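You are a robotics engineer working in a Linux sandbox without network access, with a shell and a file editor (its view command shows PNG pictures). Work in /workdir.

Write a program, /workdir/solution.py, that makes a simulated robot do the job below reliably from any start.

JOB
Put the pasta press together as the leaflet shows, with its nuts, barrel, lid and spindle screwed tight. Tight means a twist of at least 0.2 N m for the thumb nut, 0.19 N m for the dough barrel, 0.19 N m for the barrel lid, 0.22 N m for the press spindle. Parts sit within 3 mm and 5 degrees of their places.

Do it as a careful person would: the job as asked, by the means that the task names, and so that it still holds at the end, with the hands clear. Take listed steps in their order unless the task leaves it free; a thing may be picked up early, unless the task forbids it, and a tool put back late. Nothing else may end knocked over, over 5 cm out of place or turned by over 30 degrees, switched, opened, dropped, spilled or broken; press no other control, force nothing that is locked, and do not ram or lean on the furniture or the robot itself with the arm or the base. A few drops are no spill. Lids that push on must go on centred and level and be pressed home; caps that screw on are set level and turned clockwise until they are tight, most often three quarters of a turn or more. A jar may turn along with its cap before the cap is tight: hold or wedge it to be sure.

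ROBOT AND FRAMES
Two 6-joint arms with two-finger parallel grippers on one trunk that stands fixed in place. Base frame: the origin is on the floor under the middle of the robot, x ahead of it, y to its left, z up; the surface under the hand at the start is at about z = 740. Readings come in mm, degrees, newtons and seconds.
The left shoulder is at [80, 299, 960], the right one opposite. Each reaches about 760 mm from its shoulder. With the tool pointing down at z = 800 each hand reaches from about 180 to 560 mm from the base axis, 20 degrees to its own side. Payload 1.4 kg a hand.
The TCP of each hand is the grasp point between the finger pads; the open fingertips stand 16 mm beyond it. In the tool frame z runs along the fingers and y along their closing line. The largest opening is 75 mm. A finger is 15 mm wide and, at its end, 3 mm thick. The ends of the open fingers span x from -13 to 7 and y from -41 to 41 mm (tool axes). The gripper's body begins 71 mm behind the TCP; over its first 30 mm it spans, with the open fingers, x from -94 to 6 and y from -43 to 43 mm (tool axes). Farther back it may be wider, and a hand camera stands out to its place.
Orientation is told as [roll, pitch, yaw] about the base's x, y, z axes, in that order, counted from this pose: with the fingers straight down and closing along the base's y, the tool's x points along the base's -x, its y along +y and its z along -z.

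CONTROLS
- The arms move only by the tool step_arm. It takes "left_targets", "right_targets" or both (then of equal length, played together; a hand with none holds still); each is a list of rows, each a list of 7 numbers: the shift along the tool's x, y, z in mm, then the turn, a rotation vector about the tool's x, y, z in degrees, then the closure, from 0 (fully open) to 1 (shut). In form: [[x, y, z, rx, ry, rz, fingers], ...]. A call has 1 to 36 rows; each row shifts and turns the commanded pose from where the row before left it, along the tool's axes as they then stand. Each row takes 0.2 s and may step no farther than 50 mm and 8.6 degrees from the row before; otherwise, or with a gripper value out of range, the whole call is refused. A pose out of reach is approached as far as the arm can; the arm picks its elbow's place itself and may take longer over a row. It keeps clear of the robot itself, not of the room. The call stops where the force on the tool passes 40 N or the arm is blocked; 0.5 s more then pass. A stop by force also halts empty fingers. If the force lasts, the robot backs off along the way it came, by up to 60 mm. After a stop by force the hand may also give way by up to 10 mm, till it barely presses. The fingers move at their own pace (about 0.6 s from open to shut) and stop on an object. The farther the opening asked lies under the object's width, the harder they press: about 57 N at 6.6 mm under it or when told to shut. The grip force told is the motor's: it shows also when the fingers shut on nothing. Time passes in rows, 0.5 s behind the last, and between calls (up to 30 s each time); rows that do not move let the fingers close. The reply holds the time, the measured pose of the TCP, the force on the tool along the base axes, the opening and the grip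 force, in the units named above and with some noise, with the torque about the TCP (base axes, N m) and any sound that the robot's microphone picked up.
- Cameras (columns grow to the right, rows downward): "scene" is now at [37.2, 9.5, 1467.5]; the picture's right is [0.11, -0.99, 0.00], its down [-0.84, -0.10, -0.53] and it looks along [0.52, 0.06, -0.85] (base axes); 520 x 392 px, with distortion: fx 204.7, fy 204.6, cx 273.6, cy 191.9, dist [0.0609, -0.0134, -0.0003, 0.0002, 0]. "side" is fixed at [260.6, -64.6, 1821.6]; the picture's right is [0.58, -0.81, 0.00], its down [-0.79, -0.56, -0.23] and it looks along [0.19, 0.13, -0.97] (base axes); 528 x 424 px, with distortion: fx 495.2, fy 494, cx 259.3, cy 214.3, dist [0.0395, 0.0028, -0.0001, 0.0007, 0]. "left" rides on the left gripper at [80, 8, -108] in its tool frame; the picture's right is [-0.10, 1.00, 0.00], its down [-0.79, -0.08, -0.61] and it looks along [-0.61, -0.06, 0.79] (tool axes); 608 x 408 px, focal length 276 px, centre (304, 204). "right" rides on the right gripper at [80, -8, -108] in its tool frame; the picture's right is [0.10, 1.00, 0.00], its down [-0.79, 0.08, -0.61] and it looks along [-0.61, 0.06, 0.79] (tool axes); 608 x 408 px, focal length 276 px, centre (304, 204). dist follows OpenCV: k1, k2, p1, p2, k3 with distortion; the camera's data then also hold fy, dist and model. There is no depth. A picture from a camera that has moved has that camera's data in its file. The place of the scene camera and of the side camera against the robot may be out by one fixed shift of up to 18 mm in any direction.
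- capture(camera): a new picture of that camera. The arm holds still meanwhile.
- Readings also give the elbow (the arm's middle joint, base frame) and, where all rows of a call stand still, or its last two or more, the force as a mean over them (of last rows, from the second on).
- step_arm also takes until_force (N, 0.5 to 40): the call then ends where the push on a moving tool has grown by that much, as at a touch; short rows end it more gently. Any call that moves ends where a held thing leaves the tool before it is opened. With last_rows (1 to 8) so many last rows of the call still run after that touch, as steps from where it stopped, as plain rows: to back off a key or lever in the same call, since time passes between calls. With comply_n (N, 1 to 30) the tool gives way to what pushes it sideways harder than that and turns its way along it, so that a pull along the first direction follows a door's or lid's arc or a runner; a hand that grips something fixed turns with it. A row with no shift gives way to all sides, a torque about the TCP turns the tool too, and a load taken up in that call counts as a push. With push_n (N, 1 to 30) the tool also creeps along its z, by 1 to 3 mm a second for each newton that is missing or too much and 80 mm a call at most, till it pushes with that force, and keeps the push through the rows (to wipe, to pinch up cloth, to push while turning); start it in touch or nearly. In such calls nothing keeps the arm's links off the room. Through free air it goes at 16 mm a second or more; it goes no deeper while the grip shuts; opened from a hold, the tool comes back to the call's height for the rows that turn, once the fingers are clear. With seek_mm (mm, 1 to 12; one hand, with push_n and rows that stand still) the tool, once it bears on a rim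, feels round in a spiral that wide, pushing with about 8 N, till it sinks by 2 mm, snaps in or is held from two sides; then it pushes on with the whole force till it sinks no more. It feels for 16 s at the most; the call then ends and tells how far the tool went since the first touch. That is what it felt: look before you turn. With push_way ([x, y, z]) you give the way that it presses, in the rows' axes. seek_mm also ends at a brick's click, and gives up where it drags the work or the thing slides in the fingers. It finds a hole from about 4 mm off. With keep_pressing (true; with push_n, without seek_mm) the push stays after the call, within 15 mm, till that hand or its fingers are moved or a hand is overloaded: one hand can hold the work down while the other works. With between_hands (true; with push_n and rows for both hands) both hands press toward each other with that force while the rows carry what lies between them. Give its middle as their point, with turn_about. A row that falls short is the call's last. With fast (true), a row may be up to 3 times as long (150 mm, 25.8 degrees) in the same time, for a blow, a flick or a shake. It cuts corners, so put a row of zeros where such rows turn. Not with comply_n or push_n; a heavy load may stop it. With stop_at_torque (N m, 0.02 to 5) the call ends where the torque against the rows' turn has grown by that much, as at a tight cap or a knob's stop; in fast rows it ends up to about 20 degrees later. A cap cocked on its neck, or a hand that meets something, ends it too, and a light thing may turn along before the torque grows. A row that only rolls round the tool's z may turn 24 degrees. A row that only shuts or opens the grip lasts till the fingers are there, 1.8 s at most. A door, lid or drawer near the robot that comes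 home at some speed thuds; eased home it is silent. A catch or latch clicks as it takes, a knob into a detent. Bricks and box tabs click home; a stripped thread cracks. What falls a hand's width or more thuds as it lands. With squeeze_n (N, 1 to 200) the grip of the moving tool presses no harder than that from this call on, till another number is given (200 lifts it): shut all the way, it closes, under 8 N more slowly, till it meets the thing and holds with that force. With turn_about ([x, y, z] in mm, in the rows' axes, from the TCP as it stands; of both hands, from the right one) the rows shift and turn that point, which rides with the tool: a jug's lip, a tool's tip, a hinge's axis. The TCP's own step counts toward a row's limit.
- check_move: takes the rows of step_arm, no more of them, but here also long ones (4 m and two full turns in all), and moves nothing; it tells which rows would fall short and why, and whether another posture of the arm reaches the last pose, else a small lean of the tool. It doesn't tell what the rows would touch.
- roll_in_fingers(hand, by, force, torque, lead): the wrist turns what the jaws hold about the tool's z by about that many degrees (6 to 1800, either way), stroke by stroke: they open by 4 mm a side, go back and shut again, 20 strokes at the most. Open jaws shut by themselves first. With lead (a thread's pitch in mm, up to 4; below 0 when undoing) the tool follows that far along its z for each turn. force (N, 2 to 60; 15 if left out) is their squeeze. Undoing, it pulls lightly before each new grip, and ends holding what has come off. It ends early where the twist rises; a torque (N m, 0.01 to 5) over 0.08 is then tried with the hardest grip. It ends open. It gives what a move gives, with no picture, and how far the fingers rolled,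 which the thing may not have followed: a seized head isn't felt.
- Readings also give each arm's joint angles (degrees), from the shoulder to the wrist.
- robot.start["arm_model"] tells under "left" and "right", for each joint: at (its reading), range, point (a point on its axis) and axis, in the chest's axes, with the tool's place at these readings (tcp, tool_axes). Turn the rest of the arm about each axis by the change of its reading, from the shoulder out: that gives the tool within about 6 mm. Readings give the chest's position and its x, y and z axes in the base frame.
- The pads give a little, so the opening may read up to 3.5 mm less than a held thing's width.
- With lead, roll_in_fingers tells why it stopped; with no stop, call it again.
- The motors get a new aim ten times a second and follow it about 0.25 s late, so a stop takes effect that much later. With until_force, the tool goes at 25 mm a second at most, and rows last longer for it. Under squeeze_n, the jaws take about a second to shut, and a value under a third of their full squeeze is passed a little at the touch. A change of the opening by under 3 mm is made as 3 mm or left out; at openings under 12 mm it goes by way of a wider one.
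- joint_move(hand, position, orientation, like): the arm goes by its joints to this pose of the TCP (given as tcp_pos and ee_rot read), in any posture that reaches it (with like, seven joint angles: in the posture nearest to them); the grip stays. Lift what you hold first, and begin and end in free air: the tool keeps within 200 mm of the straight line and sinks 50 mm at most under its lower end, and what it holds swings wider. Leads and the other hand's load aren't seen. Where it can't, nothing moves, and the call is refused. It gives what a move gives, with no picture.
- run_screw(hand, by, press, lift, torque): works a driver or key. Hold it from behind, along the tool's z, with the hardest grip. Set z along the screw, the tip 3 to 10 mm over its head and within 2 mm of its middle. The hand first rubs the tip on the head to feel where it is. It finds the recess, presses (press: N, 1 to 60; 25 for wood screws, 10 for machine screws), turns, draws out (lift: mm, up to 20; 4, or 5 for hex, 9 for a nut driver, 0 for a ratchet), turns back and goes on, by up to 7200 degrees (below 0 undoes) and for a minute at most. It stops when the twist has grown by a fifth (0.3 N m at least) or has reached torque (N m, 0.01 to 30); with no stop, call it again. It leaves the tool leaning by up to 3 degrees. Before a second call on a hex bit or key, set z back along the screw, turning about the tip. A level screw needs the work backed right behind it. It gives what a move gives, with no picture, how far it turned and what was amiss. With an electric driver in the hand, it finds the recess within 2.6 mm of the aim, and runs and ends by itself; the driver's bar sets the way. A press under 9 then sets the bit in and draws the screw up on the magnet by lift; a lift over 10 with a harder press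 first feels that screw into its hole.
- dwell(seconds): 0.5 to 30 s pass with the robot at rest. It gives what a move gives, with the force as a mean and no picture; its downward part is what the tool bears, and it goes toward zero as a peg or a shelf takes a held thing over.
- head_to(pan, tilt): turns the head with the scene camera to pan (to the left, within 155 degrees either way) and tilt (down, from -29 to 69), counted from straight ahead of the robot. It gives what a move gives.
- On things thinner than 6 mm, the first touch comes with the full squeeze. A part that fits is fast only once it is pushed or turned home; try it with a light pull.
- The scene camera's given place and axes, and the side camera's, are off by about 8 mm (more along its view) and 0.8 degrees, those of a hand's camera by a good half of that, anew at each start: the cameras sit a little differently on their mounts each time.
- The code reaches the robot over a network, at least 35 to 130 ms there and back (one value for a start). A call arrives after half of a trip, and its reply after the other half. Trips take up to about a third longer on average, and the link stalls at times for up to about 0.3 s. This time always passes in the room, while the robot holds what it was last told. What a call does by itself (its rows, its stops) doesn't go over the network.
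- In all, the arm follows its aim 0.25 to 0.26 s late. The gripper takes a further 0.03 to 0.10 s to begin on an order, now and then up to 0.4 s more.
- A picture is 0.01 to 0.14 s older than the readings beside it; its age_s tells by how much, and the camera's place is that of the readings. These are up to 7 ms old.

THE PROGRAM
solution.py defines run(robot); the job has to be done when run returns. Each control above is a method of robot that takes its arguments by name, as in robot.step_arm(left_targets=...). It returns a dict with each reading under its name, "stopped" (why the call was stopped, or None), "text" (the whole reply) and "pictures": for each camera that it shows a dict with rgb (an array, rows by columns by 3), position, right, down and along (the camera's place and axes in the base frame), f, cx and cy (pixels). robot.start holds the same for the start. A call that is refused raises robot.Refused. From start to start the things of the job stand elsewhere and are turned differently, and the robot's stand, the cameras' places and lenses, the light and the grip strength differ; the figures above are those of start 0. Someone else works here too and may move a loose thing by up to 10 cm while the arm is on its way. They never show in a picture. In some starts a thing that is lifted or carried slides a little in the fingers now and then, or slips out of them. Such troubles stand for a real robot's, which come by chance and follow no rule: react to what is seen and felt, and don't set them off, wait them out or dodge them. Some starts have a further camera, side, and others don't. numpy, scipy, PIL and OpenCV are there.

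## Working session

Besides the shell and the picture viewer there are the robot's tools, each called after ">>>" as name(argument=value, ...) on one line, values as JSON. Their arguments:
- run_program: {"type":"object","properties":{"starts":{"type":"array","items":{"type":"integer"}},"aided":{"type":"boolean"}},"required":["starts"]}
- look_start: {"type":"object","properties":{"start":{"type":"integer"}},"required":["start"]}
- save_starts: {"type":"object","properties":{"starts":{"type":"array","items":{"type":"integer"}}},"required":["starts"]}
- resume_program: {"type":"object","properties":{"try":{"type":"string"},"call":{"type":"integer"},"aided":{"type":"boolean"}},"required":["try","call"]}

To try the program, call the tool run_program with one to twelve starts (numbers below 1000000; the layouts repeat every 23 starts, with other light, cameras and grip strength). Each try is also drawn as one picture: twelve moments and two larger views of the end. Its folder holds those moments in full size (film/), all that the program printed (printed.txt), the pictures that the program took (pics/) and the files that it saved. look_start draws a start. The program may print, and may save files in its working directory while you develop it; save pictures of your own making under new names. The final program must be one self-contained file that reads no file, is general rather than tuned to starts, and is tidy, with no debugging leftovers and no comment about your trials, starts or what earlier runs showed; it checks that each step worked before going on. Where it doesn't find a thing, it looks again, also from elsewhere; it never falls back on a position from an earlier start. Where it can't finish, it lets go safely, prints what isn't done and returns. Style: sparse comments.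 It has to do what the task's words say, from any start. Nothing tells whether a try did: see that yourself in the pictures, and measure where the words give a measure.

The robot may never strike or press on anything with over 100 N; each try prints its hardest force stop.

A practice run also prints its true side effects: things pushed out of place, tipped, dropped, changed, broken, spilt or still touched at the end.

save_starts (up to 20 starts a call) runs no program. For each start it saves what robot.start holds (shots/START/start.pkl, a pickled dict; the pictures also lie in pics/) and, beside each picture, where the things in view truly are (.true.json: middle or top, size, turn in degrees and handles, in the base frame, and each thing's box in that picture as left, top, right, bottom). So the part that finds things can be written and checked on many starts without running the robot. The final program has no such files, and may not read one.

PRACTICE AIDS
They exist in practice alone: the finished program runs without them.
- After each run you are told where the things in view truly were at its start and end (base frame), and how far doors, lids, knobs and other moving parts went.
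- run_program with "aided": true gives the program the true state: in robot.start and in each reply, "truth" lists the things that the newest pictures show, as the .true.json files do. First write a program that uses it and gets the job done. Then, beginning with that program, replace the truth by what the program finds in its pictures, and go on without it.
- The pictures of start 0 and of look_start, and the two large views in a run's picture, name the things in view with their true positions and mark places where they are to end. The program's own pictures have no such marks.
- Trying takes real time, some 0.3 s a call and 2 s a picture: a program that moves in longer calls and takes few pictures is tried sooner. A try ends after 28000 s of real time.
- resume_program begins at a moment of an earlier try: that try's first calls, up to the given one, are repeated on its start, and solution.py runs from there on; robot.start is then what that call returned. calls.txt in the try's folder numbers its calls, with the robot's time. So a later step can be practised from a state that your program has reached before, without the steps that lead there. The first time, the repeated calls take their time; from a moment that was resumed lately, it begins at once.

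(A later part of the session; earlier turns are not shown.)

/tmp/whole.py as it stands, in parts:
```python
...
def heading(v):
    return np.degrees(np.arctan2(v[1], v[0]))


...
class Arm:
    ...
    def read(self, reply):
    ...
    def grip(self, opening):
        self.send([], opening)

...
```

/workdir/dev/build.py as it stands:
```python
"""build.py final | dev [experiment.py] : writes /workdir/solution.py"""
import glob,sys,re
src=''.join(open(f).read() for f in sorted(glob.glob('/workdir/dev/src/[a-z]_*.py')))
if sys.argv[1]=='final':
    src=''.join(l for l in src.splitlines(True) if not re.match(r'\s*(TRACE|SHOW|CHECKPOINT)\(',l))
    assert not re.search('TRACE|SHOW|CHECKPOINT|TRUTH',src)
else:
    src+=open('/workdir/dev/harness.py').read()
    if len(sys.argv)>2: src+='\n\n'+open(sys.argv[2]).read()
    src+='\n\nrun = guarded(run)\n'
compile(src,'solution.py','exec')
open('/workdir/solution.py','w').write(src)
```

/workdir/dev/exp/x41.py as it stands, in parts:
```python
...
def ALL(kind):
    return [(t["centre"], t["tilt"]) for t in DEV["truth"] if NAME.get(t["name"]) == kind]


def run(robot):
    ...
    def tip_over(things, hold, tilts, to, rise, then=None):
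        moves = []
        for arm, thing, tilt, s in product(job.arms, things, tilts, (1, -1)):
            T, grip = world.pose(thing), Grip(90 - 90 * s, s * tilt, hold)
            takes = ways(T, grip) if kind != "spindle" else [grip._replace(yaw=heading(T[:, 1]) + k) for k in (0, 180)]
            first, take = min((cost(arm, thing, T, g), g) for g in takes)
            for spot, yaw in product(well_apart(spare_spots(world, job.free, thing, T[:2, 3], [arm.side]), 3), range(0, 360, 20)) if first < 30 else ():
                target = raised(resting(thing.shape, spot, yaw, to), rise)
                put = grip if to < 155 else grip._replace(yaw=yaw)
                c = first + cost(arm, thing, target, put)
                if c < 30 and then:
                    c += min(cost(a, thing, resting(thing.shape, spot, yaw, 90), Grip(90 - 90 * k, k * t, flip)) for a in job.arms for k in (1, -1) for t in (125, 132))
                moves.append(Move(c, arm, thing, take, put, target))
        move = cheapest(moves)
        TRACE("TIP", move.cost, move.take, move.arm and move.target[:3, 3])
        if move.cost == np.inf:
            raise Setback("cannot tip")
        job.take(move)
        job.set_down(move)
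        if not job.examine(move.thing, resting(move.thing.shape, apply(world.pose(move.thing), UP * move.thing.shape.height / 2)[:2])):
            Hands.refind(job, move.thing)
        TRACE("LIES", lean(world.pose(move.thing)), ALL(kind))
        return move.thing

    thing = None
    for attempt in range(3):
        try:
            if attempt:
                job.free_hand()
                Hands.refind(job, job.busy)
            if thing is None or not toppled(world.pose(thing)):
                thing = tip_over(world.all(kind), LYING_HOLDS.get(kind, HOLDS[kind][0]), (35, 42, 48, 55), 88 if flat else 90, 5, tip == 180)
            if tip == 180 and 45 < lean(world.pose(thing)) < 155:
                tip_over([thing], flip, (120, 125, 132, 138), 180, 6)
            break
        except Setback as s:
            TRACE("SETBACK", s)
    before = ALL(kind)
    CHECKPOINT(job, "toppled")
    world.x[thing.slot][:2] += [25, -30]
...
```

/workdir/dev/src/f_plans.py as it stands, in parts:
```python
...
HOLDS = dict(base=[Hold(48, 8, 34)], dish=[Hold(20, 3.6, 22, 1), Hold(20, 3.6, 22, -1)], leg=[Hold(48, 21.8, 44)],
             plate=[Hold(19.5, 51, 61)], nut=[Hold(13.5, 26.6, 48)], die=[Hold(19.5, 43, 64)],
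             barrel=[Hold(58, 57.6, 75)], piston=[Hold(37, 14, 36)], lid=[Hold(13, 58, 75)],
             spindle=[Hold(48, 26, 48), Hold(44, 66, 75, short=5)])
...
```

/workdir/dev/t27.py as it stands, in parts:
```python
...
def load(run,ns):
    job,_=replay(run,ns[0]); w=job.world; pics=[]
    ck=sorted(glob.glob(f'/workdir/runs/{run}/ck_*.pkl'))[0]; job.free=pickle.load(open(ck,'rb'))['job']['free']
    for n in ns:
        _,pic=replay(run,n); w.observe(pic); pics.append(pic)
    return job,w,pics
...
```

>>> run_program(starts=[108,109,110,111,112,113,114,115,116,117,118,119], aided=true)

```text
start 108: the program ran to its end; ended at 415 s after 215 calls; force stops 0; side effects: none; picture: runs/050_start108/film.png
truly, at the start (base frame, mm): pasta press base middle [520.0, -130.0, 787.0], turned -90.0 degrees; pasta dish middle [416.0, 48.0, 753.0], turned -100.0 degrees; three-armed plate middle [647.0, -307.0, 749.0], turned -97.0 degrees; wooden leg middle [438.0, -405.0, 770.0], turned -159.0 degrees; wooden leg middle [369.0, -93.0, 770.0], turned -163.0 degrees; wooden leg middle [649.0, -433.0, 770.0], turned 75.0 degrees; pasta die middle [469.0, 217.0, 749.0], turned -98.0 degrees; dough piston middle [662.0, -64.0, 761.0], turned -10.0 degrees; dough barrel middle [616.0, 146.0, 778.0], turned 176.0 degrees; barrel lid middle [632.0, 28.0, 751.0], turned -163.0 degrees; press spindle middle [450.0, -311.0, 767.0], turned -87.0 degrees; thumb nut middle [361.0, -307.0, 747.0], turned -166.0 degrees; thumb nut middle [374.0, -238.0, 747.0], turned -93.0 degrees; thumb nut middle [435.0, -558.0, 747.0], turned 62.0 degrees; spindle holder middle [525.0, -465.0, 755.0], turned -90.0 degrees
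truly, at the end (base frame, mm): pasta press base middle [520.0, -130.0, 787.0], turned -90.0 degrees; pasta dish middle [416.0, 48.0, 753.0], turned -100.0 degrees; three-armed plate middle [647.0, -307.0, 749.0], turned -97.0 degrees; wooden leg middle [438.0, -405.0, 770.0], turned -159.0 degrees; wooden leg middle [369.0, -93.0, 770.0], turned -163.0 degrees; wooden leg middle [649.0, -433.0, 770.0], turned 75.0 degrees; pasta die middle [469.0, 217.0, 749.0], turned -98.0 degrees; dough piston middle [662.0, -64.0, 761.0], turned -10.0 degrees; dough barrel middle [616.0, 146.0, 778.0], turned 176.0 degrees; barrel lid middle [632.0, 28.0, 751.0], turned -163.0 degrees; press spindle middle [450.0, -311.0, 767.0], turned -87.0 degrees; thumb nut middle [361.0, -307.0, 747.0], turned -166.0 degrees; thumb nut middle [374.0, -238.0, 747.0], turned -93.0 degrees; thumb nut middle [358.0, -454.0, 747.0], turned 142.0 degrees; spindle holder middle [525.0, -465.0, 755.0], turned -90.0 degrees; small reamer cone middle [565.0, -645.0, 760.0], turned -90.0 degrees
Setback: test
Setback: the right arm was stopped: stopped in row 4 (right hand): the held thing left the tool; the commanded pose is now the measured one
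nut 180 before [0, 0, 178] after [0, 0, 0]

start 109: the program ran to its end; ended at 341 s after 165 calls; force stops 0; side effects: none; picture: runs/050_start109/film.png
truly, at the start (base frame, mm): pasta press base middle [521.0, -38.0, 787.0], turned -88.0 degrees; pasta dish middle [318.0, 274.0, 753.0], turned -79.0 degrees; three-armed plate middle [619.0, -214.0, 749.0], turned -87.0 degrees; wooden leg middle [469.0, -345.0, 770.0], turned 110.0 degrees; wooden leg middle [475.0, -208.0, 770.0], turned 116.0 degrees; wooden leg middle [318.0, -119.0, 770.0], turned 94.0 degrees; pasta die middle [467.0, 165.0, 749.0], turned -10.0 degrees; dough piston middle [368.0, 26.0, 761.0], turned 163.0 degrees; dough barrel middle [657.0, 186.0, 778.0], turned 53.0 degrees; barrel lid middle [497.0, 297.0, 751.0], turned 73.0 degrees; press spindle middle [628.0, -339.0, 767.0], turned 92.0 degrees; thumb nut middle [441.0, 98.0, 747.0], turned 121.0 degrees; thumb nut middle [341.0, -208.0, 747.0], turned -173.0 degrees; thumb nut middle [684.0, -401.0, 747.0], turned -47.0 degrees; spindle holder middle [607.0, -369.0, 755.0], turned -81.0 degrees
truly, at the end (base frame, mm): pasta press base middle [521.0, -38.0, 787.0], turned -88.0 degrees; pasta dish middle [318.0, 274.0, 753.0], turned -79.0 degrees; three-armed plate middle [619.0, -214.0, 749.0], turned -87.0 degrees; wooden leg middle [469.0, -345.0, 770.0], turned 110.0 degrees; wooden leg middle [475.0, -208.0, 770.0], turned 116.0 degrees; wooden leg middle [318.0, -119.0, 770.0], turned 94.0 degrees; pasta die middle [468.0, 164.0, 749.0], turned -11.0 degrees; dough piston middle [368.0, 26.0, 761.0], turned 163.0 degrees; dough barrel middle [657.0, 186.0, 778.0], turned 53.0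 degrees; barrel lid middle [497.0, 297.0, 751.0], turned 73.0 degrees; press spindle middle [628.0, -339.0, 767.0], turned 92.0 degrees; thumb nut middle [282.0, 84.0, 747.0], turned -15.0 degrees; thumb nut middle [341.0, -208.0, 747.0], turned -173.0 degrees; thumb nut middle [684.0, -401.0, 747.0], turned -47.0 degrees; fine juice sieve middle [500.0, -685.0, 753.0], turned -90.0 degrees; small reamer cone middle [565.0, -545.0, 760.0], turned -90.0 degrees
Setback: test
nut 180 before [179, 0, 0] after [0, 0, 0]

start 110: the program ran to its end; ended at 307 s after 145 calls; force stops 0; side effects: none; picture: runs/050_start110/film.png
truly, at the start (base frame, mm): pasta press base middle [483.0, -43.0, 787.0], turned -92.0 degrees; pasta dish middle [390.0, 150.0, 753.0], turned 73.0 degrees; three-armed plate middle [636.0, -227.0, 749.0], turned -92.0 degrees; wooden leg middle [634.0, -117.0, 770.0], turned 129.0 degrees; wooden leg middle [517.0, -189.0, 770.0], turned 30.0 degrees; wooden leg middle [331.0, -103.0, 770.0], turned 11.0 degrees; pasta die middle [327.0, 266.0, 749.0], turned 151.0 degrees; dough piston middle [665.0, 72.0, 761.0], turned -105.0 degrees; dough barrel middle [511.0, 302.0, 778.0], turned 13.0 degrees; barrel lid middle [634.0, 280.0, 751.0], turned 136.0 degrees; press spindle middle [429.0, -341.0, 767.0], turned -67.0 degrees; thumb nut middle [534.0, 97.0, 747.0], turned -39.0 degrees; thumb nut middle [438.0, -238.0, 747.0], turned 6.0 degrees; thumb nut middle [458.0, -428.0, 747.0], turned -171.0 degrees; spindle holder middle [525.0, -365.0, 755.0], turned -90.0 degrees; small reamer cone middle [565.0, -545.0, 760.0], turned -90.0 degrees
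truly, at the end (base frame, mm): pasta press base middle [483.0, -43.0, 787.0], turned -92.0 degrees; pasta dish middle [390.0, 150.0, 753.0], turned 73.0 degrees; three-armed plate middle [636.0, -227.0, 749.0], turned -92.0 degrees; wooden leg middle [634.0, -117.0, 770.0], turned 129.0 degrees; wooden leg middle [517.0, -189.0, 770.0], turned 30.0 degrees; wooden leg middle [331.0, -103.0, 770.0], turned 11.0 degrees; pasta die middle [327.0, 266.0, 749.0], turned 151.0 degrees; dough piston middle [665.0, 72.0, 761.0], turned -105.0 degrees; dough barrel middle [511.0, 302.0, 778.0], turned 13.0 degrees; barrel lid middle [634.0, 280.0, 751.0], turned 136.0 degrees; press spindle middle [429.0, -341.0, 767.0], turned -67.0 degrees; thumb nut middle [534.0, 97.0, 747.0], turned -39.0 degrees; thumb nut middle [403.0, -507.0, 747.0], turned -22.0 degrees; thumb nut middle [458.0, -428.0, 747.0], turned -171.0 degrees; small reamer cone middle [565.0, -545.0, 760.0], turned -90.0 degrees; fine juice sieve middle [500.0, -685.0, 753.0], turned -90.0 degrees
Setback: test
nut 180 before [0, 90, 0] after [0, 0, 0]

start 111: the program ran to its end; ended at 223 s after 110 calls; force stops 0; side effects: none; picture: runs/050_start111/film.png
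truly, at the start (base frame, mm): pasta press base middle [507.0, -34.0, 787.0], turned 84.0 degrees; pasta dish middle [593.0, 144.0, 753.0], turned -93.0 degrees; three-armed plate middle [570.0, -281.0, 749.0], turned -110.0 degrees; wooden leg middle [389.0, -347.0, 770.0], turned -156.0 degrees; wooden leg middle [552.0, -515.0, 770.0], turned -94.0 degrees; wooden leg middle [649.0, 42.0, 770.0], turned -17.0 degrees; pasta die middle [349.0, -94.0, 749.0], turned 7.0 degrees; dough piston middle [310.0, 16.0, 761.0], turned -126.0 degrees; dough barrel middle [487.0, 212.0, 778.0], turned 7.0 degrees; barrel lid middle [433.0, 327.0, 751.0], turned -47.0 degrees; press spindle middle [335.0, -369.0, 767.0], turned 84.0 degrees; thumb nut middle [352.0, -187.0, 747.0], turned 2.0 degrees; thumb nut middle [449.0, -356.0, 747.0], turned -79.0 degrees; thumb nut middle [335.0, -443.0, 747.0], turned 172.0 degrees; spindle holder middle [525.0, -415.0, 755.0], turned -90.0 degrees
truly, at the end (base frame, mm): pasta press base middle [507.0, -34.0, 787.0], turned 84.0 degrees; pasta dish middle [593.0, 144.0, 753.0], turned -93.0 degrees; three-armed plate middle [570.0, -281.0, 749.0], turned -110.0 degrees; wooden leg middle [389.0, -347.0, 770.0], turned -156.0 degrees; wooden leg middle [552.0, -515.0, 770.0], turned -94.0 degrees; wooden leg middle [649.0, 42.0, 770.0], turned -17.0 degrees; pasta die middle [349.0, -94.0, 749.0], turned 7.0 degrees; dough piston middle [310.0, 16.0, 761.0], turned -126.0 degrees; dough barrel middle [487.0, 212.0, 778.0], turned 7.0 degrees; barrel lid middle [433.0, 327.0, 751.0], turned -47.0 degrees; press spindle middle [335.0, -369.0, 767.0], turned 84.0 degrees; thumb nut middle [443.0, 127.0, 747.0], turned 34.0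 degrees; thumb nut middle [449.0, -356.0, 747.0], turned -79.0 degrees; thumb nut middle [335.0, -443.0, 747.0], turned 172.0 degrees; spindle holder middle [525.0, -415.0, 755.0], turned -90.0 degrees; pasta press leaflet middle [818.0, 15.0, 873.0], turned -93.0 degrees
Setback: test
nut 90 before [90, 0, 0] after [0, 0, 0]

start 112: the program ran to its end; ended at 230 s after 110 calls; force stops 0; side effects: none; picture: runs/050_start112/film.png
truly, at the start (base frame, mm): pasta press base middle [503.0, -63.0, 787.0], turned -91.0 degrees; pasta dish middle [501.0, 119.0, 753.0], turned -86.0 degrees; three-armed plate middle [625.0, -267.0, 749.0], turned 162.0 degrees; wooden leg middle [392.0, 62.0, 770.0], turned -156.0 degrees; wooden leg middle [453.0, -530.0, 770.0], turned 51.0 degrees; wooden leg middle [626.0, -119.0, 770.0], turned -94.0 degrees; pasta die middle [395.0, 186.0, 749.0], turned 4.0 degrees; dough piston middle [646.0, 65.0, 761.0], turned 86.0 degrees; dough barrel middle [330.0, -98.0, 778.0], turned 42.0 degrees; barrel lid middle [598.0, 286.0, 751.0], turned -100.0 degrees; press spindle middle [480.0, -201.0, 767.0], turned -53.0 degrees; thumb nut middle [322.0, -261.0, 747.0], turned -17.0 degrees; thumb nut middle [393.0, -364.0, 747.0], turned 167.0 degrees; thumb nut middle [591.0, -388.0, 747.0], turned -111.0 degrees; spindle holder middle [525.0, -415.0, 755.0], turned -90.0 degrees; small reamer cone middle [565.0, -595.0, 760.0], turned -90.0 degrees
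truly, at the end (base frame, mm): pasta press base middle [503.0, -63.0, 787.0], turned -91.0 degrees; pasta dish middle [501.0, 119.0, 753.0], turned -86.0 degrees; three-armed plate middle [625.0, -267.0, 749.0], turned 162.0 degrees; wooden leg middle [392.0, 62.0, 770.0], turned -156.0 degrees; wooden leg middle [453.0, -530.0, 770.0], turned 51.0 degrees; wooden leg middle [626.0, -119.0, 770.0], turned -94.0 degrees; pasta die middle [368.0, 235.0, 749.0], turned -113.0 degrees; dough piston middle [646.0, 65.0, 761.0], turned 86.0 degrees; dough barrel middle [330.0, -98.0, 778.0], turned 42.0 degrees; barrel lid middle [598.0, 286.0, 751.0], turned -100.0 degrees; press spindle middle [480.0, -201.0, 767.0], turned -53.0 degrees; thumb nut middle [322.0, -261.0, 747.0], turned -17.0 degrees; thumb nut middle [393.0, -364.0, 747.0], turned 167.0 degrees; thumb nut middle [591.0, -388.0, 747.0], turned -111.0 degrees; spindle holder middle [525.0, -415.0, 755.0], turned -90.0 degrees; small reamer cone middle [565.0, -595.0, 760.0], turned -90.0 degrees
Setback: test
die 90 before [90] after [0]

start 113: the program ran to its end; ended at 297 s after 144 calls; force stops 0; side effects: none; picture: runs/050_start113/film.png
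truly, at the start (base frame, mm): pasta press base middle [678.0, -1.0, 787.0], turned 91.0 degrees; pasta dish middle [363.0, -96.0, 753.0], turned 61.0 degrees; three-armed plate middle [645.0, -237.0, 749.0], turned 172.0 degrees; wooden leg middle [502.0, -291.0, 770.0], turned -52.0 degrees; wooden leg middle [541.0, 94.0, 770.0], turned 172.0 degrees; wooden leg middle [493.0, -410.0, 770.0], turned 35.0 degrees; pasta die middle [481.0, 124.0, 749.0], turned -117.0 degrees; dough piston middle [471.0, -29.0, 761.0], turned 176.0 degrees; dough barrel middle [405.0, 214.0, 778.0], turned 0.0 degrees; barrel lid middle [688.0, 242.0, 751.0], turned 26.0 degrees; press spindle middle [515.0, -174.0, 767.0], turned 173.0 degrees; thumb nut middle [614.0, 127.0, 747.0], turned -89.0 degrees; thumb nut middle [524.0, -225.0, 747.0], turned -57.0 degrees; thumb nut middle [709.0, -418.0, 747.0], turned 146.0 degrees; spindle holder middle [575.0, -365.0, 755.0], turned -90.0 degrees; small reamer cone middle [615.0, -545.0, 760.0], turned -90.0 degrees
truly, at the end (base frame, mm): pasta press base middle [678.0, -1.0, 787.0], turned 91.0 degrees; pasta dish middle [363.0, -96.0, 753.0], turned 61.0 degrees; three-armed plate middle [645.0, -237.0, 749.0], turned 172.0 degrees; wooden leg middle [502.0, -291.0, 770.0], turned -52.0 degrees; wooden leg middle [541.0, 94.0, 770.0], turned 172.0 degrees; wooden leg middle [493.0, -410.0, 770.0], turned 35.0 degrees; pasta die middle [481.0, 124.0, 749.0], turned -117.0 degrees; dough piston middle [471.0, -29.0, 761.0], turned 176.0 degrees; dough barrel middle [405.0, 214.0, 778.0], turned 0.0 degrees; barrel lid middle [385.0, -297.0, 751.0], turned -27.0 degrees; press spindle middle [515.0, -174.0, 767.0], turned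 173.0 degrees; thumb nut middle [614.0, 127.0, 747.0], turned -89.0 degrees; thumb nut middle [524.0, -225.0, 747.0], turned -57.0 degrees; thumb nut middle [709.0, -418.0, 747.0], turned 146.0 degrees; spindle holder middle [575.0, -365.0, 755.0], turned -90.0 degrees; small reamer cone middle [615.0, -545.0, 760.0], turned -90.0 degrees
Setback: test
lid 180 before [180] after [0]

start 114: the program ran to its end; ended at 243 s after 115 calls; force stops 0; side effects: none; picture: runs/050_start114/film.png
truly, at the start (base frame, mm): pasta press base middle [539.0, -76.0, 787.0], turned -92.0 degrees; pasta dish middle [316.0, -33.0, 753.0], turned -101.0 degrees; three-armed plate middle [637.0, -274.0, 749.0], turned -87.0 degrees; wooden leg middle [441.0, -238.0, 770.0], turned -36.0 degrees; wooden leg middle [668.0, -134.0, 770.0], turned -50.0 degrees; wooden leg middle [425.0, -287.0, 770.0], turned -123.0 degrees; pasta die middle [466.0, 201.0, 749.0], turned 49.0 degrees; dough piston middle [651.0, 231.0, 761.0], turned 140.0 degrees; dough barrel middle [605.0, 74.0, 778.0], turned -165.0 degrees; barrel lid middle [433.0, 80.0, 751.0], turned -4.0 degrees; press spindle middle [444.0, -363.0, 767.0], turned 134.0 degrees; thumb nut middle [679.0, 27.0, 747.0], turned 6.0 degrees; thumb nut middle [373.0, -198.0, 747.0], turned 27.0 degrees; thumb nut middle [292.0, -424.0, 747.0], turned 92.0 degrees; spindle holder middle [525.0, -415.0, 755.0], turned -90.0 degrees
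truly, at the end (base frame, mm): pasta press base middle [539.0, -76.0, 787.0], turned -92.0 degrees; pasta dish middle [316.0, -33.0, 753.0], turned -101.0 degrees; three-armed plate middle [637.0, -274.0, 749.0], turned -87.0 degrees; wooden leg middle [455.0, 294.0, 770.0], turned -17.0 degrees; wooden leg middle [668.0, -134.0, 770.0], turned -50.0 degrees; wooden leg middle [425.0, -287.0, 770.0], turned -123.0 degrees; pasta die middle [466.0, 201.0, 749.0], turned 49.0 degrees; dough piston middle [651.0, 231.0, 761.0], turned 140.0 degrees; dough barrel middle [605.0, 74.0, 778.0], turned -165.0 degrees; barrel lid middle [433.0, 80.0, 751.0], turned -4.0 degrees; press spindle middle [444.0, -363.0, 767.0], turned 134.0 degrees; thumb nut middle [679.0, 27.0, 747.0], turned 6.0 degrees; thumb nut middle [373.0, -198.0, 747.0], turned 27.0 degrees; thumb nut middle [292.0, -424.0, 747.0], turned 92.0 degrees; spindle holder middle [525.0, -415.0, 755.0], turned -90.0 degrees; small reamer cone middle [565.0, -595.0, 760.0], turned -90.0 degrees
Setback: test
leg 90 before [90, 0, 0] after [0, 0, 0]

start 115: the program ran to its end; ended at 261 s after 117 calls; force stops 0; side effects: none; picture: runs/050_start115/film.png
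truly, at the start (base frame, mm): pasta press base middle [519.0, 35.0, 787.0], turned 95.0 degrees; pasta dish middle [489.0, 215.0, 753.0], turned -42.0 degrees; three-armed plate middle [621.0, -182.0, 749.0], turned -90.0 degrees; wooden leg middle [403.0, -51.0, 770.0], turned -82.0 degrees; wooden leg middle [661.0, 99.0, 770.0], turned 109.0 degrees; wooden leg middle [477.0, -94.0, 770.0], turned -2.0 degrees; pasta die middle [377.0, 368.0, 749.0], turned 38.0 degrees; dough piston middle [640.0, 167.0, 761.0], turned -167.0 degrees; dough barrel middle [324.0, 207.0, 778.0], turned -172.0 degrees; barrel lid middle [516.0, 426.0, 751.0], turned -76.0 degrees; press spindle middle [410.0, -117.0, 767.0], turned -87.0 degrees; thumb nut middle [321.0, -63.0, 747.0], turned 126.0 degrees; thumb nut middle [273.0, -3.0, 747.0], turned -128.0 degrees; thumb nut middle [414.0, -239.0, 747.0], turned -38.0 degrees; spindle holder middle [525.0, -315.0, 755.0], turned -90.0 degrees; small reamer cone middle [565.0, -495.0, 760.0], turned -90.0 degrees
truly, at the end (base frame, mm): pasta press base middle [519.0, 35.0, 787.0], turned 95.0 degrees; pasta dish middle [489.0, 215.0, 753.0], turned -42.0 degrees; three-armed plate middle [621.0, -182.0, 749.0], turned -90.0 degrees; wooden leg middle [403.0, -51.0, 770.0], turned -82.0 degrees; wooden leg middle [661.0, 99.0, 770.0], turned 109.0 degrees; wooden leg middle [477.0, -94.0, 770.0], turned -2.0 degrees; pasta die middle [377.0, 368.0, 749.0], turned 38.0 degrees; dough piston middle [640.0, 167.0, 761.0], turned -167.0 degrees; dough barrel middle [420.0, -394.0, 778.0], turned 104.0 degrees; barrel lid middle [516.0, 426.0, 751.0], turned -76.0 degrees; press spindle middle [410.0, -117.0, 767.0], turned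 -87.0 degrees; thumb nut middle [321.0, -63.0, 747.0], turned 126.0 degrees; thumb nut middle [273.0, -3.0, 747.0], turned -128.0 degrees; thumb nut middle [414.0, -239.0, 747.0], turned -38.0 degrees; spindle holder middle [525.0, -315.0, 755.0], turned -90.0 degrees; small reamer cone middle [565.0, -495.0, 760.0], turned -90.0 degrees
Setback: test
barrel 90 before [90] after [0]

start 116: the program ran to its end; ended at 258 s after 119 calls; force stops 0; side effects: none; picture: runs/050_start116/film.png
truly, at the start (base frame, mm): pasta press base middle [428.0, -169.0, 787.0], turned 2.0 degrees; pasta dish middle [258.0, -55.0, 753.0], turned -100.0 degrees; three-armed plate middle [618.0, -318.0, 749.0], turned -108.0 degrees; wooden leg middle [484.0, -345.0, 770.0], turned 168.0 degrees; wooden leg middle [419.0, -489.0, 770.0], turned -131.0 degrees; wooden leg middle [628.0, -467.0, 770.0], turned 142.0 degrees; pasta die middle [504.0, 79.0, 749.0], turned 63.0 degrees; dough piston middle [410.0, 151.0, 761.0], turned -11.0 degrees; dough barrel middle [610.0, -57.0, 778.0], turned -4.0 degrees; barrel lid middle [644.0, 109.0, 751.0], turned -143.0 degrees; press spindle middle [631.0, -543.0, 767.0], turned 50.0 degrees; thumb nut middle [324.0, -301.0, 747.0], turned 99.0 degrees; thumb nut middle [432.0, -360.0, 747.0], turned 115.0 degrees; thumb nut middle [452.0, -411.0, 747.0], turned 102.0 degrees; spindle holder middle [525.0, -465.0, 755.0], turned -90.0 degrees; small reamer cone middle [565.0, -645.0, 760.0], turned -90.0 degrees
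truly, at the end (base frame, mm): pasta press base middle [428.0, -169.0, 787.0], turned 2.0 degrees; pasta dish middle [258.0, -55.0, 753.0], turned -100.0 degrees; three-armed plate middle [618.0, -318.0, 749.0], turned -108.0 degrees; wooden leg middle [484.0, -345.0, 770.0], turned 168.0 degrees; wooden leg middle [419.0, -489.0, 770.0], turned -131.0 degrees; wooden leg middle [628.0, -467.0, 770.0], turned 142.0 degrees; pasta die middle [504.0, 79.0, 749.0], turned 63.0 degrees; dough piston middle [311.0, -494.0, 761.0], turned 94.0 degrees; dough barrel middle [610.0, -57.0, 778.0], turned -4.0 degrees; barrel lid middle [644.0, 109.0, 751.0], turned -143.0 degrees; press spindle middle [631.0, -543.0, 767.0], turned 50.0 degrees; thumb nut middle [324.0, -301.0, 747.0], turned 99.0 degrees; thumb nut middle [432.0, -360.0, 747.0], turned 115.0 degrees; thumb nut middle [452.0, -411.0, 747.0], turned 102.0 degrees; spindle holder middle [525.0, -465.0, 755.0], turned -90.0 degrees; small reamer cone middle [565.0, -645.0, 760.0], turned -90.0 degrees
Setback: test
piston 90 before [90] after [0]

start 117: the program ran to its end; ended at 456 s after 222 calls; force stops 0; side effects: none; picture: runs/050_start117/film.png
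truly, at the start (base frame, mm): pasta press base middle [528.0, -167.0, 787.0], turned 11.0 degrees; pasta dish middle [308.0, 30.0, 753.0], turned 72.0 degrees; three-armed plate middle [294.0, -202.0, 749.0], turned 95.0 degrees; wooden leg middle [548.0, -369.0, 770.0], turned -125.0 degrees; wooden leg middle [471.0, -338.0, 770.0], turned 147.0 degrees; wooden leg middle [350.0, -333.0, 770.0], turned -47.0 degrees; pasta die middle [386.0, 243.0, 749.0], turned -108.0 degrees; dough piston middle [419.0, 159.0, 761.0], turned 94.0 degrees; dough barrel middle [645.0, 119.0, 778.0], turned -67.0 degrees; barrel lid middle [323.0, 151.0, 751.0], turned 152.0 degrees; press spindle middle [613.0, -572.0, 767.0], turned 149.0 degrees; thumb nut middle [618.0, -321.0, 747.0], turned 115.0 degrees; thumb nut middle [484.0, -408.0, 747.0], turned -177.0 degrees; thumb nut middle [681.0, -299.0, 747.0], turned 46.0 degrees; spindle holder middle [525.0, -465.0, 755.0], turned -90.0 degrees
truly, at the end (base frame, mm): pasta press base middle [528.0, -167.0, 787.0], turned 11.0 degrees; pasta dish middle [308.0, 30.0, 753.0], turned 72.0 degrees; three-armed plate middle [294.0, -202.0, 749.0], turned 95.0 degrees; wooden leg middle [548.0, -369.0, 770.0], turned -125.0 degrees; wooden leg middle [471.0, -338.0, 770.0], turned 147.0 degrees; wooden leg middle [350.0, -333.0, 770.0], turned -47.0 degrees; pasta die middle [386.0, 243.0, 749.0], turned -108.0 degrees; dough piston middle [312.0, -477.0, 761.0], turned -4.0 degrees; dough barrel middle [645.0, 119.0, 778.0], turned -67.0 degrees; barrel lid middle [323.0, 151.0, 751.0], turned 152.0 degrees; press spindle middle [613.0, -572.0, 767.0], turned 149.0 degrees; thumb nut middle [618.0, -321.0, 747.0],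 turned 115.0 degrees; thumb nut middle [484.0, -408.0, 747.0], turned -177.0 degrees; thumb nut middle [681.0, -299.0, 747.0], turned 46.0 degrees; spindle holder middle [525.0, -465.0, 755.0], turned -90.0 degrees; small reamer cone middle [565.0, -645.0, 760.0], turned -90.0 degrees
Setback: not found: spindle
Setback: test
piston 180 before [180] after [0]

start 118: the program ran to its end; ended at 101 s after 48 calls; force stops 0; side effects: none; picture: runs/050_start118/film.png
truly, at the start (base frame, mm): pasta press base middle [638.0, -174.0, 787.0], turned 175.0 degrees; pasta dish middle [377.0, -145.0, 753.0], turned 109.0 degrees; three-armed plate middle [693.0, -384.0, 749.0], turned -97.0 degrees; wooden leg middle [486.0, -146.0, 770.0], turned 9.0 degrees; wooden leg middle [524.0, -600.0, 770.0], turned 126.0 degrees; wooden leg middle [512.0, -291.0, 770.0], turned 137.0 degrees; pasta die middle [511.0, 127.0, 749.0], turned -72.0 degrees; dough piston middle [534.0, -14.0, 761.0], turned -88.0 degrees; dough barrel middle [445.0, 38.0, 778.0], turned -27.0 degrees; barrel lid middle [598.0, 85.0, 751.0], turned 168.0 degrees; press spindle middle [341.0, -405.0, 767.0], turned 49.0 degrees; thumb nut middle [529.0, -351.0, 747.0], turned -166.0 degrees; thumb nut middle [477.0, -203.0, 747.0], turned 161.0 degrees; thumb nut middle [502.0, -479.0, 747.0], turned 25.0 degrees; spindle holder middle [575.0, -515.0, 755.0], turned -90.0 degrees
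truly, at the end (base frame, mm): pasta press base middle [638.0, -174.0, 787.0], turned 175.0 degrees; pasta dish middle [377.0, -145.0, 753.0], turned 109.0 degrees; three-armed plate middle [693.0, -384.0, 749.0], turned -97.0 degrees; wooden leg middle [486.0, -146.0, 770.0], turned 9.0 degrees; wooden leg middle [524.0, -600.0, 770.0], turned 126.0 degrees; wooden leg middle [512.0, -291.0, 770.0], turned 137.0 degrees; pasta die middle [511.0, 127.0, 749.0], turned -72.0 degrees; dough piston middle [534.0, -14.0, 761.0], turned -88.0 degrees; dough barrel middle [445.0, 38.0, 778.0], turned -27.0 degrees; barrel lid middle [598.0, 85.0, 751.0], turned 168.0 degrees; press spindle middle [341.0, -405.0, 767.0], turned 49.0 degrees; thumb nut middle [529.0, -351.0, 747.0], turned -166.0 degrees; thumb nut middle [477.0, -203.0, 747.0], turned 161.0 degrees; thumb nut middle [502.0, -479.0, 747.0], turned 25.0 degrees; spindle holder middle [575.0, -515.0, 755.0], turned -90.0 degrees
CRASH  (self.x if x is None else x)[thing.slot]
                                       ^^^^^^^^^^
AttributeError: 'NoneType' object has no attribute 'slot'

start 119: the program ran to its end; ended at 363 s after 169 calls; force stops 0; side effects: none; picture: runs/050_start119/film.png
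truly, at the start (base frame, mm): pasta press base middle [503.0, 20.0, 787.0], turned -101.0 degrees; pasta dish middle [485.0, 428.0, 753.0], turned -136.0 degrees; three-armed plate middle [630.0, -168.0, 749.0], turned -86.0 degrees; wooden leg middle [610.0, -356.0, 770.0], turned -138.0 degrees; wooden leg middle [367.0, 28.0, 770.0], turned -6.0 degrees; wooden leg middle [310.0, -7.0, 770.0], turned -24.0 degrees; pasta die middle [271.0, 56.0, 749.0], turned 101.0 degrees; dough piston middle [409.0, 219.0, 761.0], turned -26.0 degrees; dough barrel middle [676.0, -6.0, 778.0], turned 144.0 degrees; barrel lid middle [592.0, 250.0, 751.0], turned 92.0 degrees; press spindle middle [457.0, -156.0, 767.0], turned 115.0 degrees; thumb nut middle [528.0, -156.0, 747.0], turned -43.0 degrees; thumb nut middle [515.0, -404.0, 747.0], turned 16.0 degrees; thumb nut middle [242.0, -180.0, 747.0], turned 38.0 degrees; spindle holder middle [525.0, -315.0, 755.0], turned -90.0 degrees
truly, at the end (base frame, mm): pasta press base middle [503.0, 20.0, 787.0], turned -101.0 degrees; pasta dish middle [485.0, 428.0, 753.0], turned -136.0 degrees; three-armed plate middle [630.0, -168.0, 749.0], turned -86.0 degrees; wooden leg middle [610.0, -356.0, 770.0], turned -138.0 degrees; wooden leg middle [367.0, 28.0, 770.0], turned -6.0 degrees; wooden leg middle [310.0, -7.0, 770.0], turned -24.0 degrees; pasta die middle [271.0, 56.0, 749.0], turned 101.0 degrees; dough piston middle [409.0, 219.0, 761.0], turned -26.0 degrees; dough barrel middle [476.0, 291.0, 778.0], turned -177.0 degrees; barrel lid middle [592.0, 250.0, 751.0], turned 92.0 degrees; press spindle middle [457.0, -156.0, 767.0], turned 115.0 degrees; thumb nut middle [528.0, -156.0, 747.0], turned -43.0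 degrees; thumb nut middle [515.0, -404.0, 747.0], turned 16.0 degrees; thumb nut middle [242.0, -180.0, 747.0], turned 38.0 degrees; fine juice sieve middle [500.0, -635.0, 753.0], turned -90.0 degrees; small reamer cone middle [565.0, -495.0, 760.0], turned -90.0 degrees
Setback: test
barrel 180 before [180] after [0]
```

```bash
cd /workdir/runs; for s in 108 109 110 117 118; do echo "== $s"; grep -E "TIP|LIES|RIGHTING|SETBACK|set down|examined|STOPPED|SOUND|best pose|toppled" 050_start$s/out.txt | sed -E 's/, hold=Hold\([^)]*\)//g; s/Grip//g; s/  */ /g' | cut -c1-170 | sed -n '1,26p'; done
```

```text
== 108
71s #47 TIP 1.17 (yaw=320, tilt=48) [ 340.36 -600.5 758.15]
106s #49 SETBACK the nut is not where it was
128s #61 best pose [(0, 79), (90, 6), (180, 49)]
128s #61 examined nut [0.91 0.94 0.98 0.91 0.91 0.98] [ 489.59 -568.73 747.11] 0.0 
128s #61 TIP 1.47 (yaw=320, tilt=48) [ 355.36 -585.5 758.15]
154s #76 set down [ 353.28 -582.8 757.28] 88.13
171s #85 best pose [(0, -3), (90, 60), (180, -6)]
171s #85 examined nut [0.81 0.89 0.95 0.81 0.91 0.96] [ 352.65 -596.66 753.48] 90.64 
171s #85 LIES 90.64 [([361.0, -307.0, 747.0], 0), ([374.0, -238.0, 747.0], 0), ([352.0, -597.0, 753.0], 90)]
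171s #85 TIP 2.37 (yaw=180, tilt=-132) [ 365. -545. 760.]
202s #109 set down [ 362.8 -541.81 760.07] 178.72
220s #118 best pose [(0, 78), (90, -6), (180, 105)]
220s #118 examined nut [0.87 0.96 0.8 0.83 0.96 0.8 ] [ 361.34 -540.94 747.4 ] 178.84 (362,-541 z5-20 yaw-94 tilt178)
220s #118 LIES 178.84 [([361.0, -307.0, 747.0], 0), ([374.0, -238.0, 747.0], 0), ([362.0, -541.0, 753.0], 178)]
220s #118 CHECKPOINT toppled
220s #118 SETBACK test
250s #132 best pose [(0, 81), (90, 6), (180, 110)]
250s #132 examined nut [0.85 0.96 0.79 0.82 0.97 0.79] [ 361.36 -541.19 747.55] 179.05 (362,-541 z5-20 yaw-94 tilt178)
250s #132 RIGHTING nut 5.8 right (yaw=120, tilt=143) (yaw=0, tilt=143) (array([ 291.2 , -508.19, 755.33]), 99.0)
283s #148 STOPPED step_arm stopped in row 4 (right hand): the held thing left the tool; the commanded pose is now the measured one
284s #149 SETBACK the right arm was stopped: stopped in row 4 (right hand): the held thing left the tool; the commanded pose is now the measured one
318s #165 best pose [(0, 76), (90, 4), (180, 105)]
318s #165 examined nut [0.87 0.95 0.78 0.87 0.95 0.77] [ 350.23 -533.96 747.52] 178.55 
318s #165 RIGHTING nut 5.67 right (yaw=120, tilt=143) (yaw=0, tilt=143) (array([ 348.8 , -418.19, 755.33]), 99.0)
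350s #182 set down [ 343.82 -418.05 755.77] 99.27
368s #191 best pose [(0, 0), (90, 73), (180, -18)]
== 109
73s #47 TIP 2.1 (yaw=340, tilt=48) [376.5 123.94 758.15]
130s #66 set down [372. 122.81 756.04] 88.27
148s #75 best pose [(0, 0), (90, 54), (180, -12)]
148s #75 examined nut [0.94 0.92 0.92 0.94 0.92 0.91] [372.04 131.77 752.43] 90.36 
148s #75 LIES 90.36 [([368.0, 128.0, 753.0], 90), ([341.0, -208.0, 747.0], 0), ([684.0, -401.0, 747.0], 0)]
148s #75 TIP 2.64 (yaw=0, tilt=138) [350. -50. 760.]
185s #93 set down [350.49 -51.31 761.21] 179.67
204s #102 best pose [(0, 69), (90, 1), (180, 89)]
204s #102 examined nut [0.83 0.8 0.73 0.82 0.79 0.8 ] [352.54 -52.02 746.55] 177.94 (346,-54 z9-23 yaw-166 tilt179)
204s #102 LIES 177.94 [([346.0, -54.0, 756.0], 179), ([341.0, -208.0, 747.0], 0), ([684.0, -401.0, 747.0], 0)]
204s #102 CHECKPOINT toppled
204s #102 SETBACK test
238s #116 best pose [(0, 70), (90, 1), (180, 93)]
238s #116 examined nut [0.83 0.83 0.91 0.82 0.84 0.91] [352.56 -51.79 746.71] 178.38 (346,-54 z9-23 yaw-166 tilt179)
238s #116 RIGHTING nut 5.62 right (yaw=220, tilt=143) (yaw=0, tilt=143) (array([273.8 , 33.19, 755.33]), 99.0)
269s #131 set down [271.06 33.35 755.18] 99.67
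283s #140 best pose [(0, 11), (90, 66), (180, -4)]
283s #140 examined nut [0.97 0.87 0.88 0.97 0.89 0.88] [272.36 38.81 752.69] 89.64 
283s #140 RIGHTING nut 1.71 left (yaw=180, tilt=-60) (yaw=180, tilt=-60) (array([291.83, 86.54, 742.98]), 19.999999999999993)
323s #156 set down [288.18 86.42 742.38] 19.71
341s #165 best pose [(0, 82), (90, -2), (180, 62)]
341s #165 examined nut [0.95 0.98 0.96 0.95 0.98 0.96] [288.25 86.46 746.84] 0.0 
== 110
71s #47 TIP 1.33 (yaw=0, tilt=48) [ 351.21 -416.89 758.15]
126s #63 set down [ 348.43 -416.72 756.98] 88.1
145s #72 best pose [(0, 1), (90, 66), (180, -10)]
145s #72 examined nut [0.95 0.96 0.91 0.94 0.96 0.89] [ 350.57 -408.89 752.78] 90.42 
145s #72 LIES 90.42 [([534.0, 97.0, 747.0], 0), ([359.0, -405.0, 753.0], 90), ([458.0, -428.0, 747.0], 0)]
145s #72 TIP inf (yaw=180, tilt=-120) [ 335. -455. 760.]
145s #72 SETBACK cannot tip
178s #85 best pose [(0, 8), (90, 75), (180, -12)]
178s #85 examined nut [0.94 0.96 0.96 0.95 0.96 0.94] [ 349.18 -407.39 752.76] 90.5 
178s #85 TIP inf (yaw=180, tilt=-120) [ 350. -455. 760.]
178s #85 SETBACK cannot tip
211s #98 best pose [(0, 3), (90, 73), (180, -7)]
211s #98 examined nut [0.95 0.97 0.98 0.92 0.96 0.97] [ 349.14 -407.35 752.77] 90.34 
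211s #98 TIP inf (yaw=180, tilt=-120) [ 350. -455. 760.]
211s #98 SETBACK cannot tip
211s #98 CHECKPOINT toppled
211s #98 SETBACK test
244s #112 best pose [(0, -14), (90, -5), (180, -24)]
244s #112 examined nut [0.71 0.2 0.51 0.71 0.21 0.54] [ 506.78 -647.63 752.02] 90.55 
258s #118 best pose [(0, 5), (90, 70), (180, -3)]
258s #118 examined nut [0.95 0.97 0.92 0.95 0.97 0.94] [ 349.33 -407.4 752.62] 90.14 
258s #118 RIGHTING nut 0.55 right (yaw=0, tilt=60) (yaw=0, tilt=60) (array([ 393.17, -513.46, 742.98]), 19.999999999999993)
291s #136 set down [ 392.21 -511.9 742.67] 20.35
307s #145 best pose [(0, 84), (90, 9), (180, 50)]
307s #145 examined nut [0.94 0.97 0.94 0.96 1. 0.94] [ 392.26 -511.53 747.1 ] 0.0 
== 117
74s #47 SETBACK not found: spindle
173s #92 TIP 0.9 (yaw=340, tilt=48) [451.5 110.17 766.79]
215s #111 set down [448.44 109.76 764.37] 87.76
232s #120 best pose [(0, -53), (90, 80), (126, -6), (180, -34)]
232s #120 examined piston [0.75 0.88 0.69 0.78 0.89 0.69] [454.51 127.74 761.28] 90.47 
232s #120 LIES 90.47 [([449.0, 124.0, 762.0], 90)]
232s #120 TIP 0.49 (yaw=0, tilt=138) [275. -80. 786.3]
273s #140 set down [272.61 -80.61 786.48] 178.89
288s #149 best pose [(0, -21), (90, -26), (126, 15), (180, 121)]
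288s #149 examined piston [0.88 0.85 0.99 0.87 0.86 0.99] [271.8 -80.55 759.82] 179.78 
288s #149 LIES 179.78 [([267.0, -83.0, 761.0], 180)]
288s #149 CHECKPOINT toppled
288s #149 SETBACK test
322s #163 best pose [(0, -24), (90, -29), (126, 18), (180, 124)]
322s #163 examined piston [0.88 0.9 0.98 0.88 0.88 0.98] [271.77 -80.69 759.78] 179.72 
322s #163 RIGHTING piston 4.64 left (yaw=440, tilt=-133) (yaw=180, tilt=-133) (array([473.47, 194.7 , 763.99]), 97.0)
371s #182 set down [471.73 194.7 763.49] 97.07
387s #191 best pose [(0, -36), (90, 65), (126, -4), (180, -43)]
387s #191 examined piston [0.74 0.69 0.76 0.79 0.65 0.76] [469.49 180.45 761.05] 92.31 
387s #191 RIGHTING piston 0.12 right (yaw=180, tilt=-45) (yaw=180, tilt=-45) (array([ 321.2 , -476.79, 747.46]), 19.999999999999993)
439s #213 set down [ 319.14 -476.98 748.79] 19.57
456s #222 best pose [(0, 124), (90, -21), (126, 13), (180, -13)]
456s #222 examined piston [0.9 0.91 0.91 0.89 0.91 0.92] [ 318.03 -470.72 760.53] 0.0 
== 118
71s #47 TIP inf (yaw=319.72646144877945, tilt=35) [ 352.5 -395. 758.2]
71s #47 SETBACK cannot tip
```

```bash
cd /workdir/runs; ls -d 036_start96 035_* 2>/dev/null | head; grep -E "LIES|examined|best pose|held|RESULT" 036_start96/out.txt | sed 's/  */ /g' | cut -c1-150
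```

```text
035_start47
035_start50
035_start52
035_start54
035_start55
035_start57
035_start59
035_start60
035_start62
035_start63
123s #61 held 0.87 [13.05 -0.08 20.92] [ 0.01 0.14 -0.05] 42.4 truth (272,55 z35-53 yaw101 tilt0)
132s #64 held 0.86 [13.04 -0.02 20.83] [ 0.09 -0.08 -0.06] 42.4 truth (304,96 z22-69 yaw-179 tilt89)
140s #70 LIES [([298.0, 98.0, 762.0], 90, 167)]
167s #80 best pose [(0, -60), (90, 133)]
167s #80 examined die [0.82 0.93 0.87 0.84 0.91 0.88] [290.93 102.53 761.29] 90.41 
194s #95 held 1.0 [1.43 0.03 5.2 ] [-0.11 0.04 -0.08] 42.4 truth (297,98 z23-84 yaw167 tilt90)
201s #97 held 0.92 [1.62 0.03 5.07] [-0.19 0.14 -0.14] 42.4 truth (207,65 z23-42 yaw34 tilt179)
208s #103 LIES [([207.0, 65.0, 749.0], 180, 34)]
230s #113 examined die [] [199.32 69.99 748.75] 0.0 
239s #116 best pose [(0, 45), (90, 12)]
239s #116 examined die [0.88 0.88] [199.43 69.38 748.73] 0.0 
239s #116 RESULT die 180 [199.43 69.38 739.98] 0.0 [([207.0, 65.0, 749.0], 180, 34)]
```

```bash
cd /workdir/runs; python - <<'E'
import pickle,cv2,glob,numpy as np
out=[]
for n in (49,51,53,54,55,61,80,78,76,95,97,103,116):
    f=f'036_start96/st/{n:04d}.pkl'
    try: d=pickle.load(open(f,'rb'))
    except Exception: continue
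    im=cv2.imdecode(d['png'],1)[:,:,::-1]
    c=cv2.resize(im[90:270,214:394],None,fx=1.9,fy=1.9,interpolation=cv2.INTER_CUBIC); cv2.putText(c,str(n),(3,18),0,.7,(0,255,255),2); out.append(c)
z=out[0]*0
cv2.imwrite('/tmp/a.png',np.vstack([np.hstack((out[i:i+5]+[z]*5)[:5]) for i in range(0,len(out),5)]))
E
```

```text
(no output)
```

View /tmp/a.png

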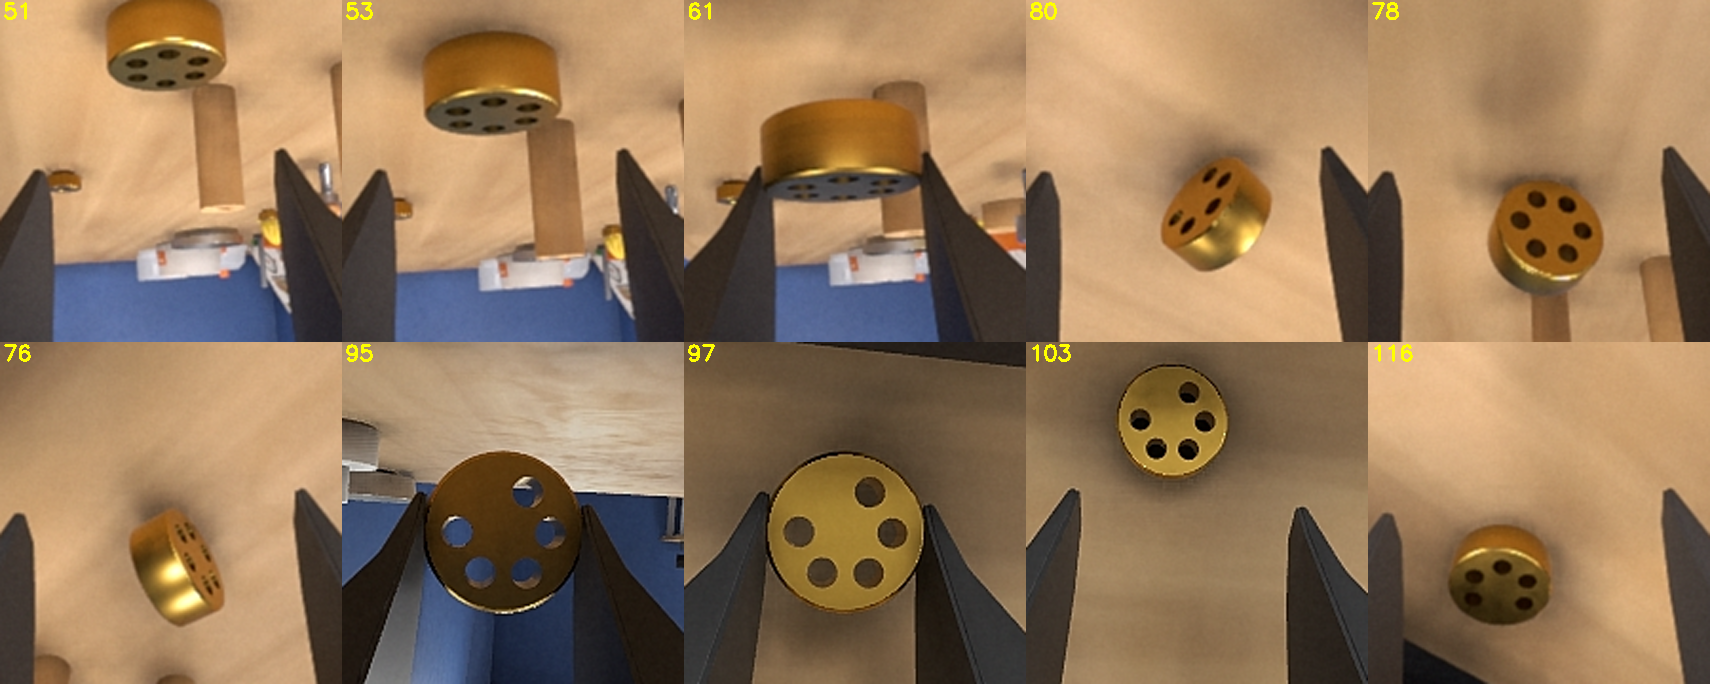

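```bash
cd /workdir/dev; python - <<'E'
s=open('exp/x41.py').read()
a=s.index('CASES'); b=s.index('def ALL')
s='CASES = [("die", 180), ("die", 180), ("die", 180), ("spindle", 90), ("spindle", 90), ("lid", 90)]\n\n\n'+s[b:]
s=s.replace('% 12]','% 6]')
s=s.replace('[grip._replace(yaw=heading(T[:, 1]) + k) for k in (0, 180)]','[grip._replace(yaw=heading(T[:, 0]) + k) for k in (0, 180, 15, -15, 165, 195)]')
s=s.replace('LYING_HOLDS.get(kind, HOLDS[kind][0]), (35, 42, 48, 55), 88 if flat else 90, 5,','HOLDS[kind][0], (35, 42, 48, 55), 88 if flat else 90, 25 if kind == "spindle" else 5,')
open('exp/x42.py','w').write(s)
E
python build.py dev exp/x42.py
```

```text
(no output)
```

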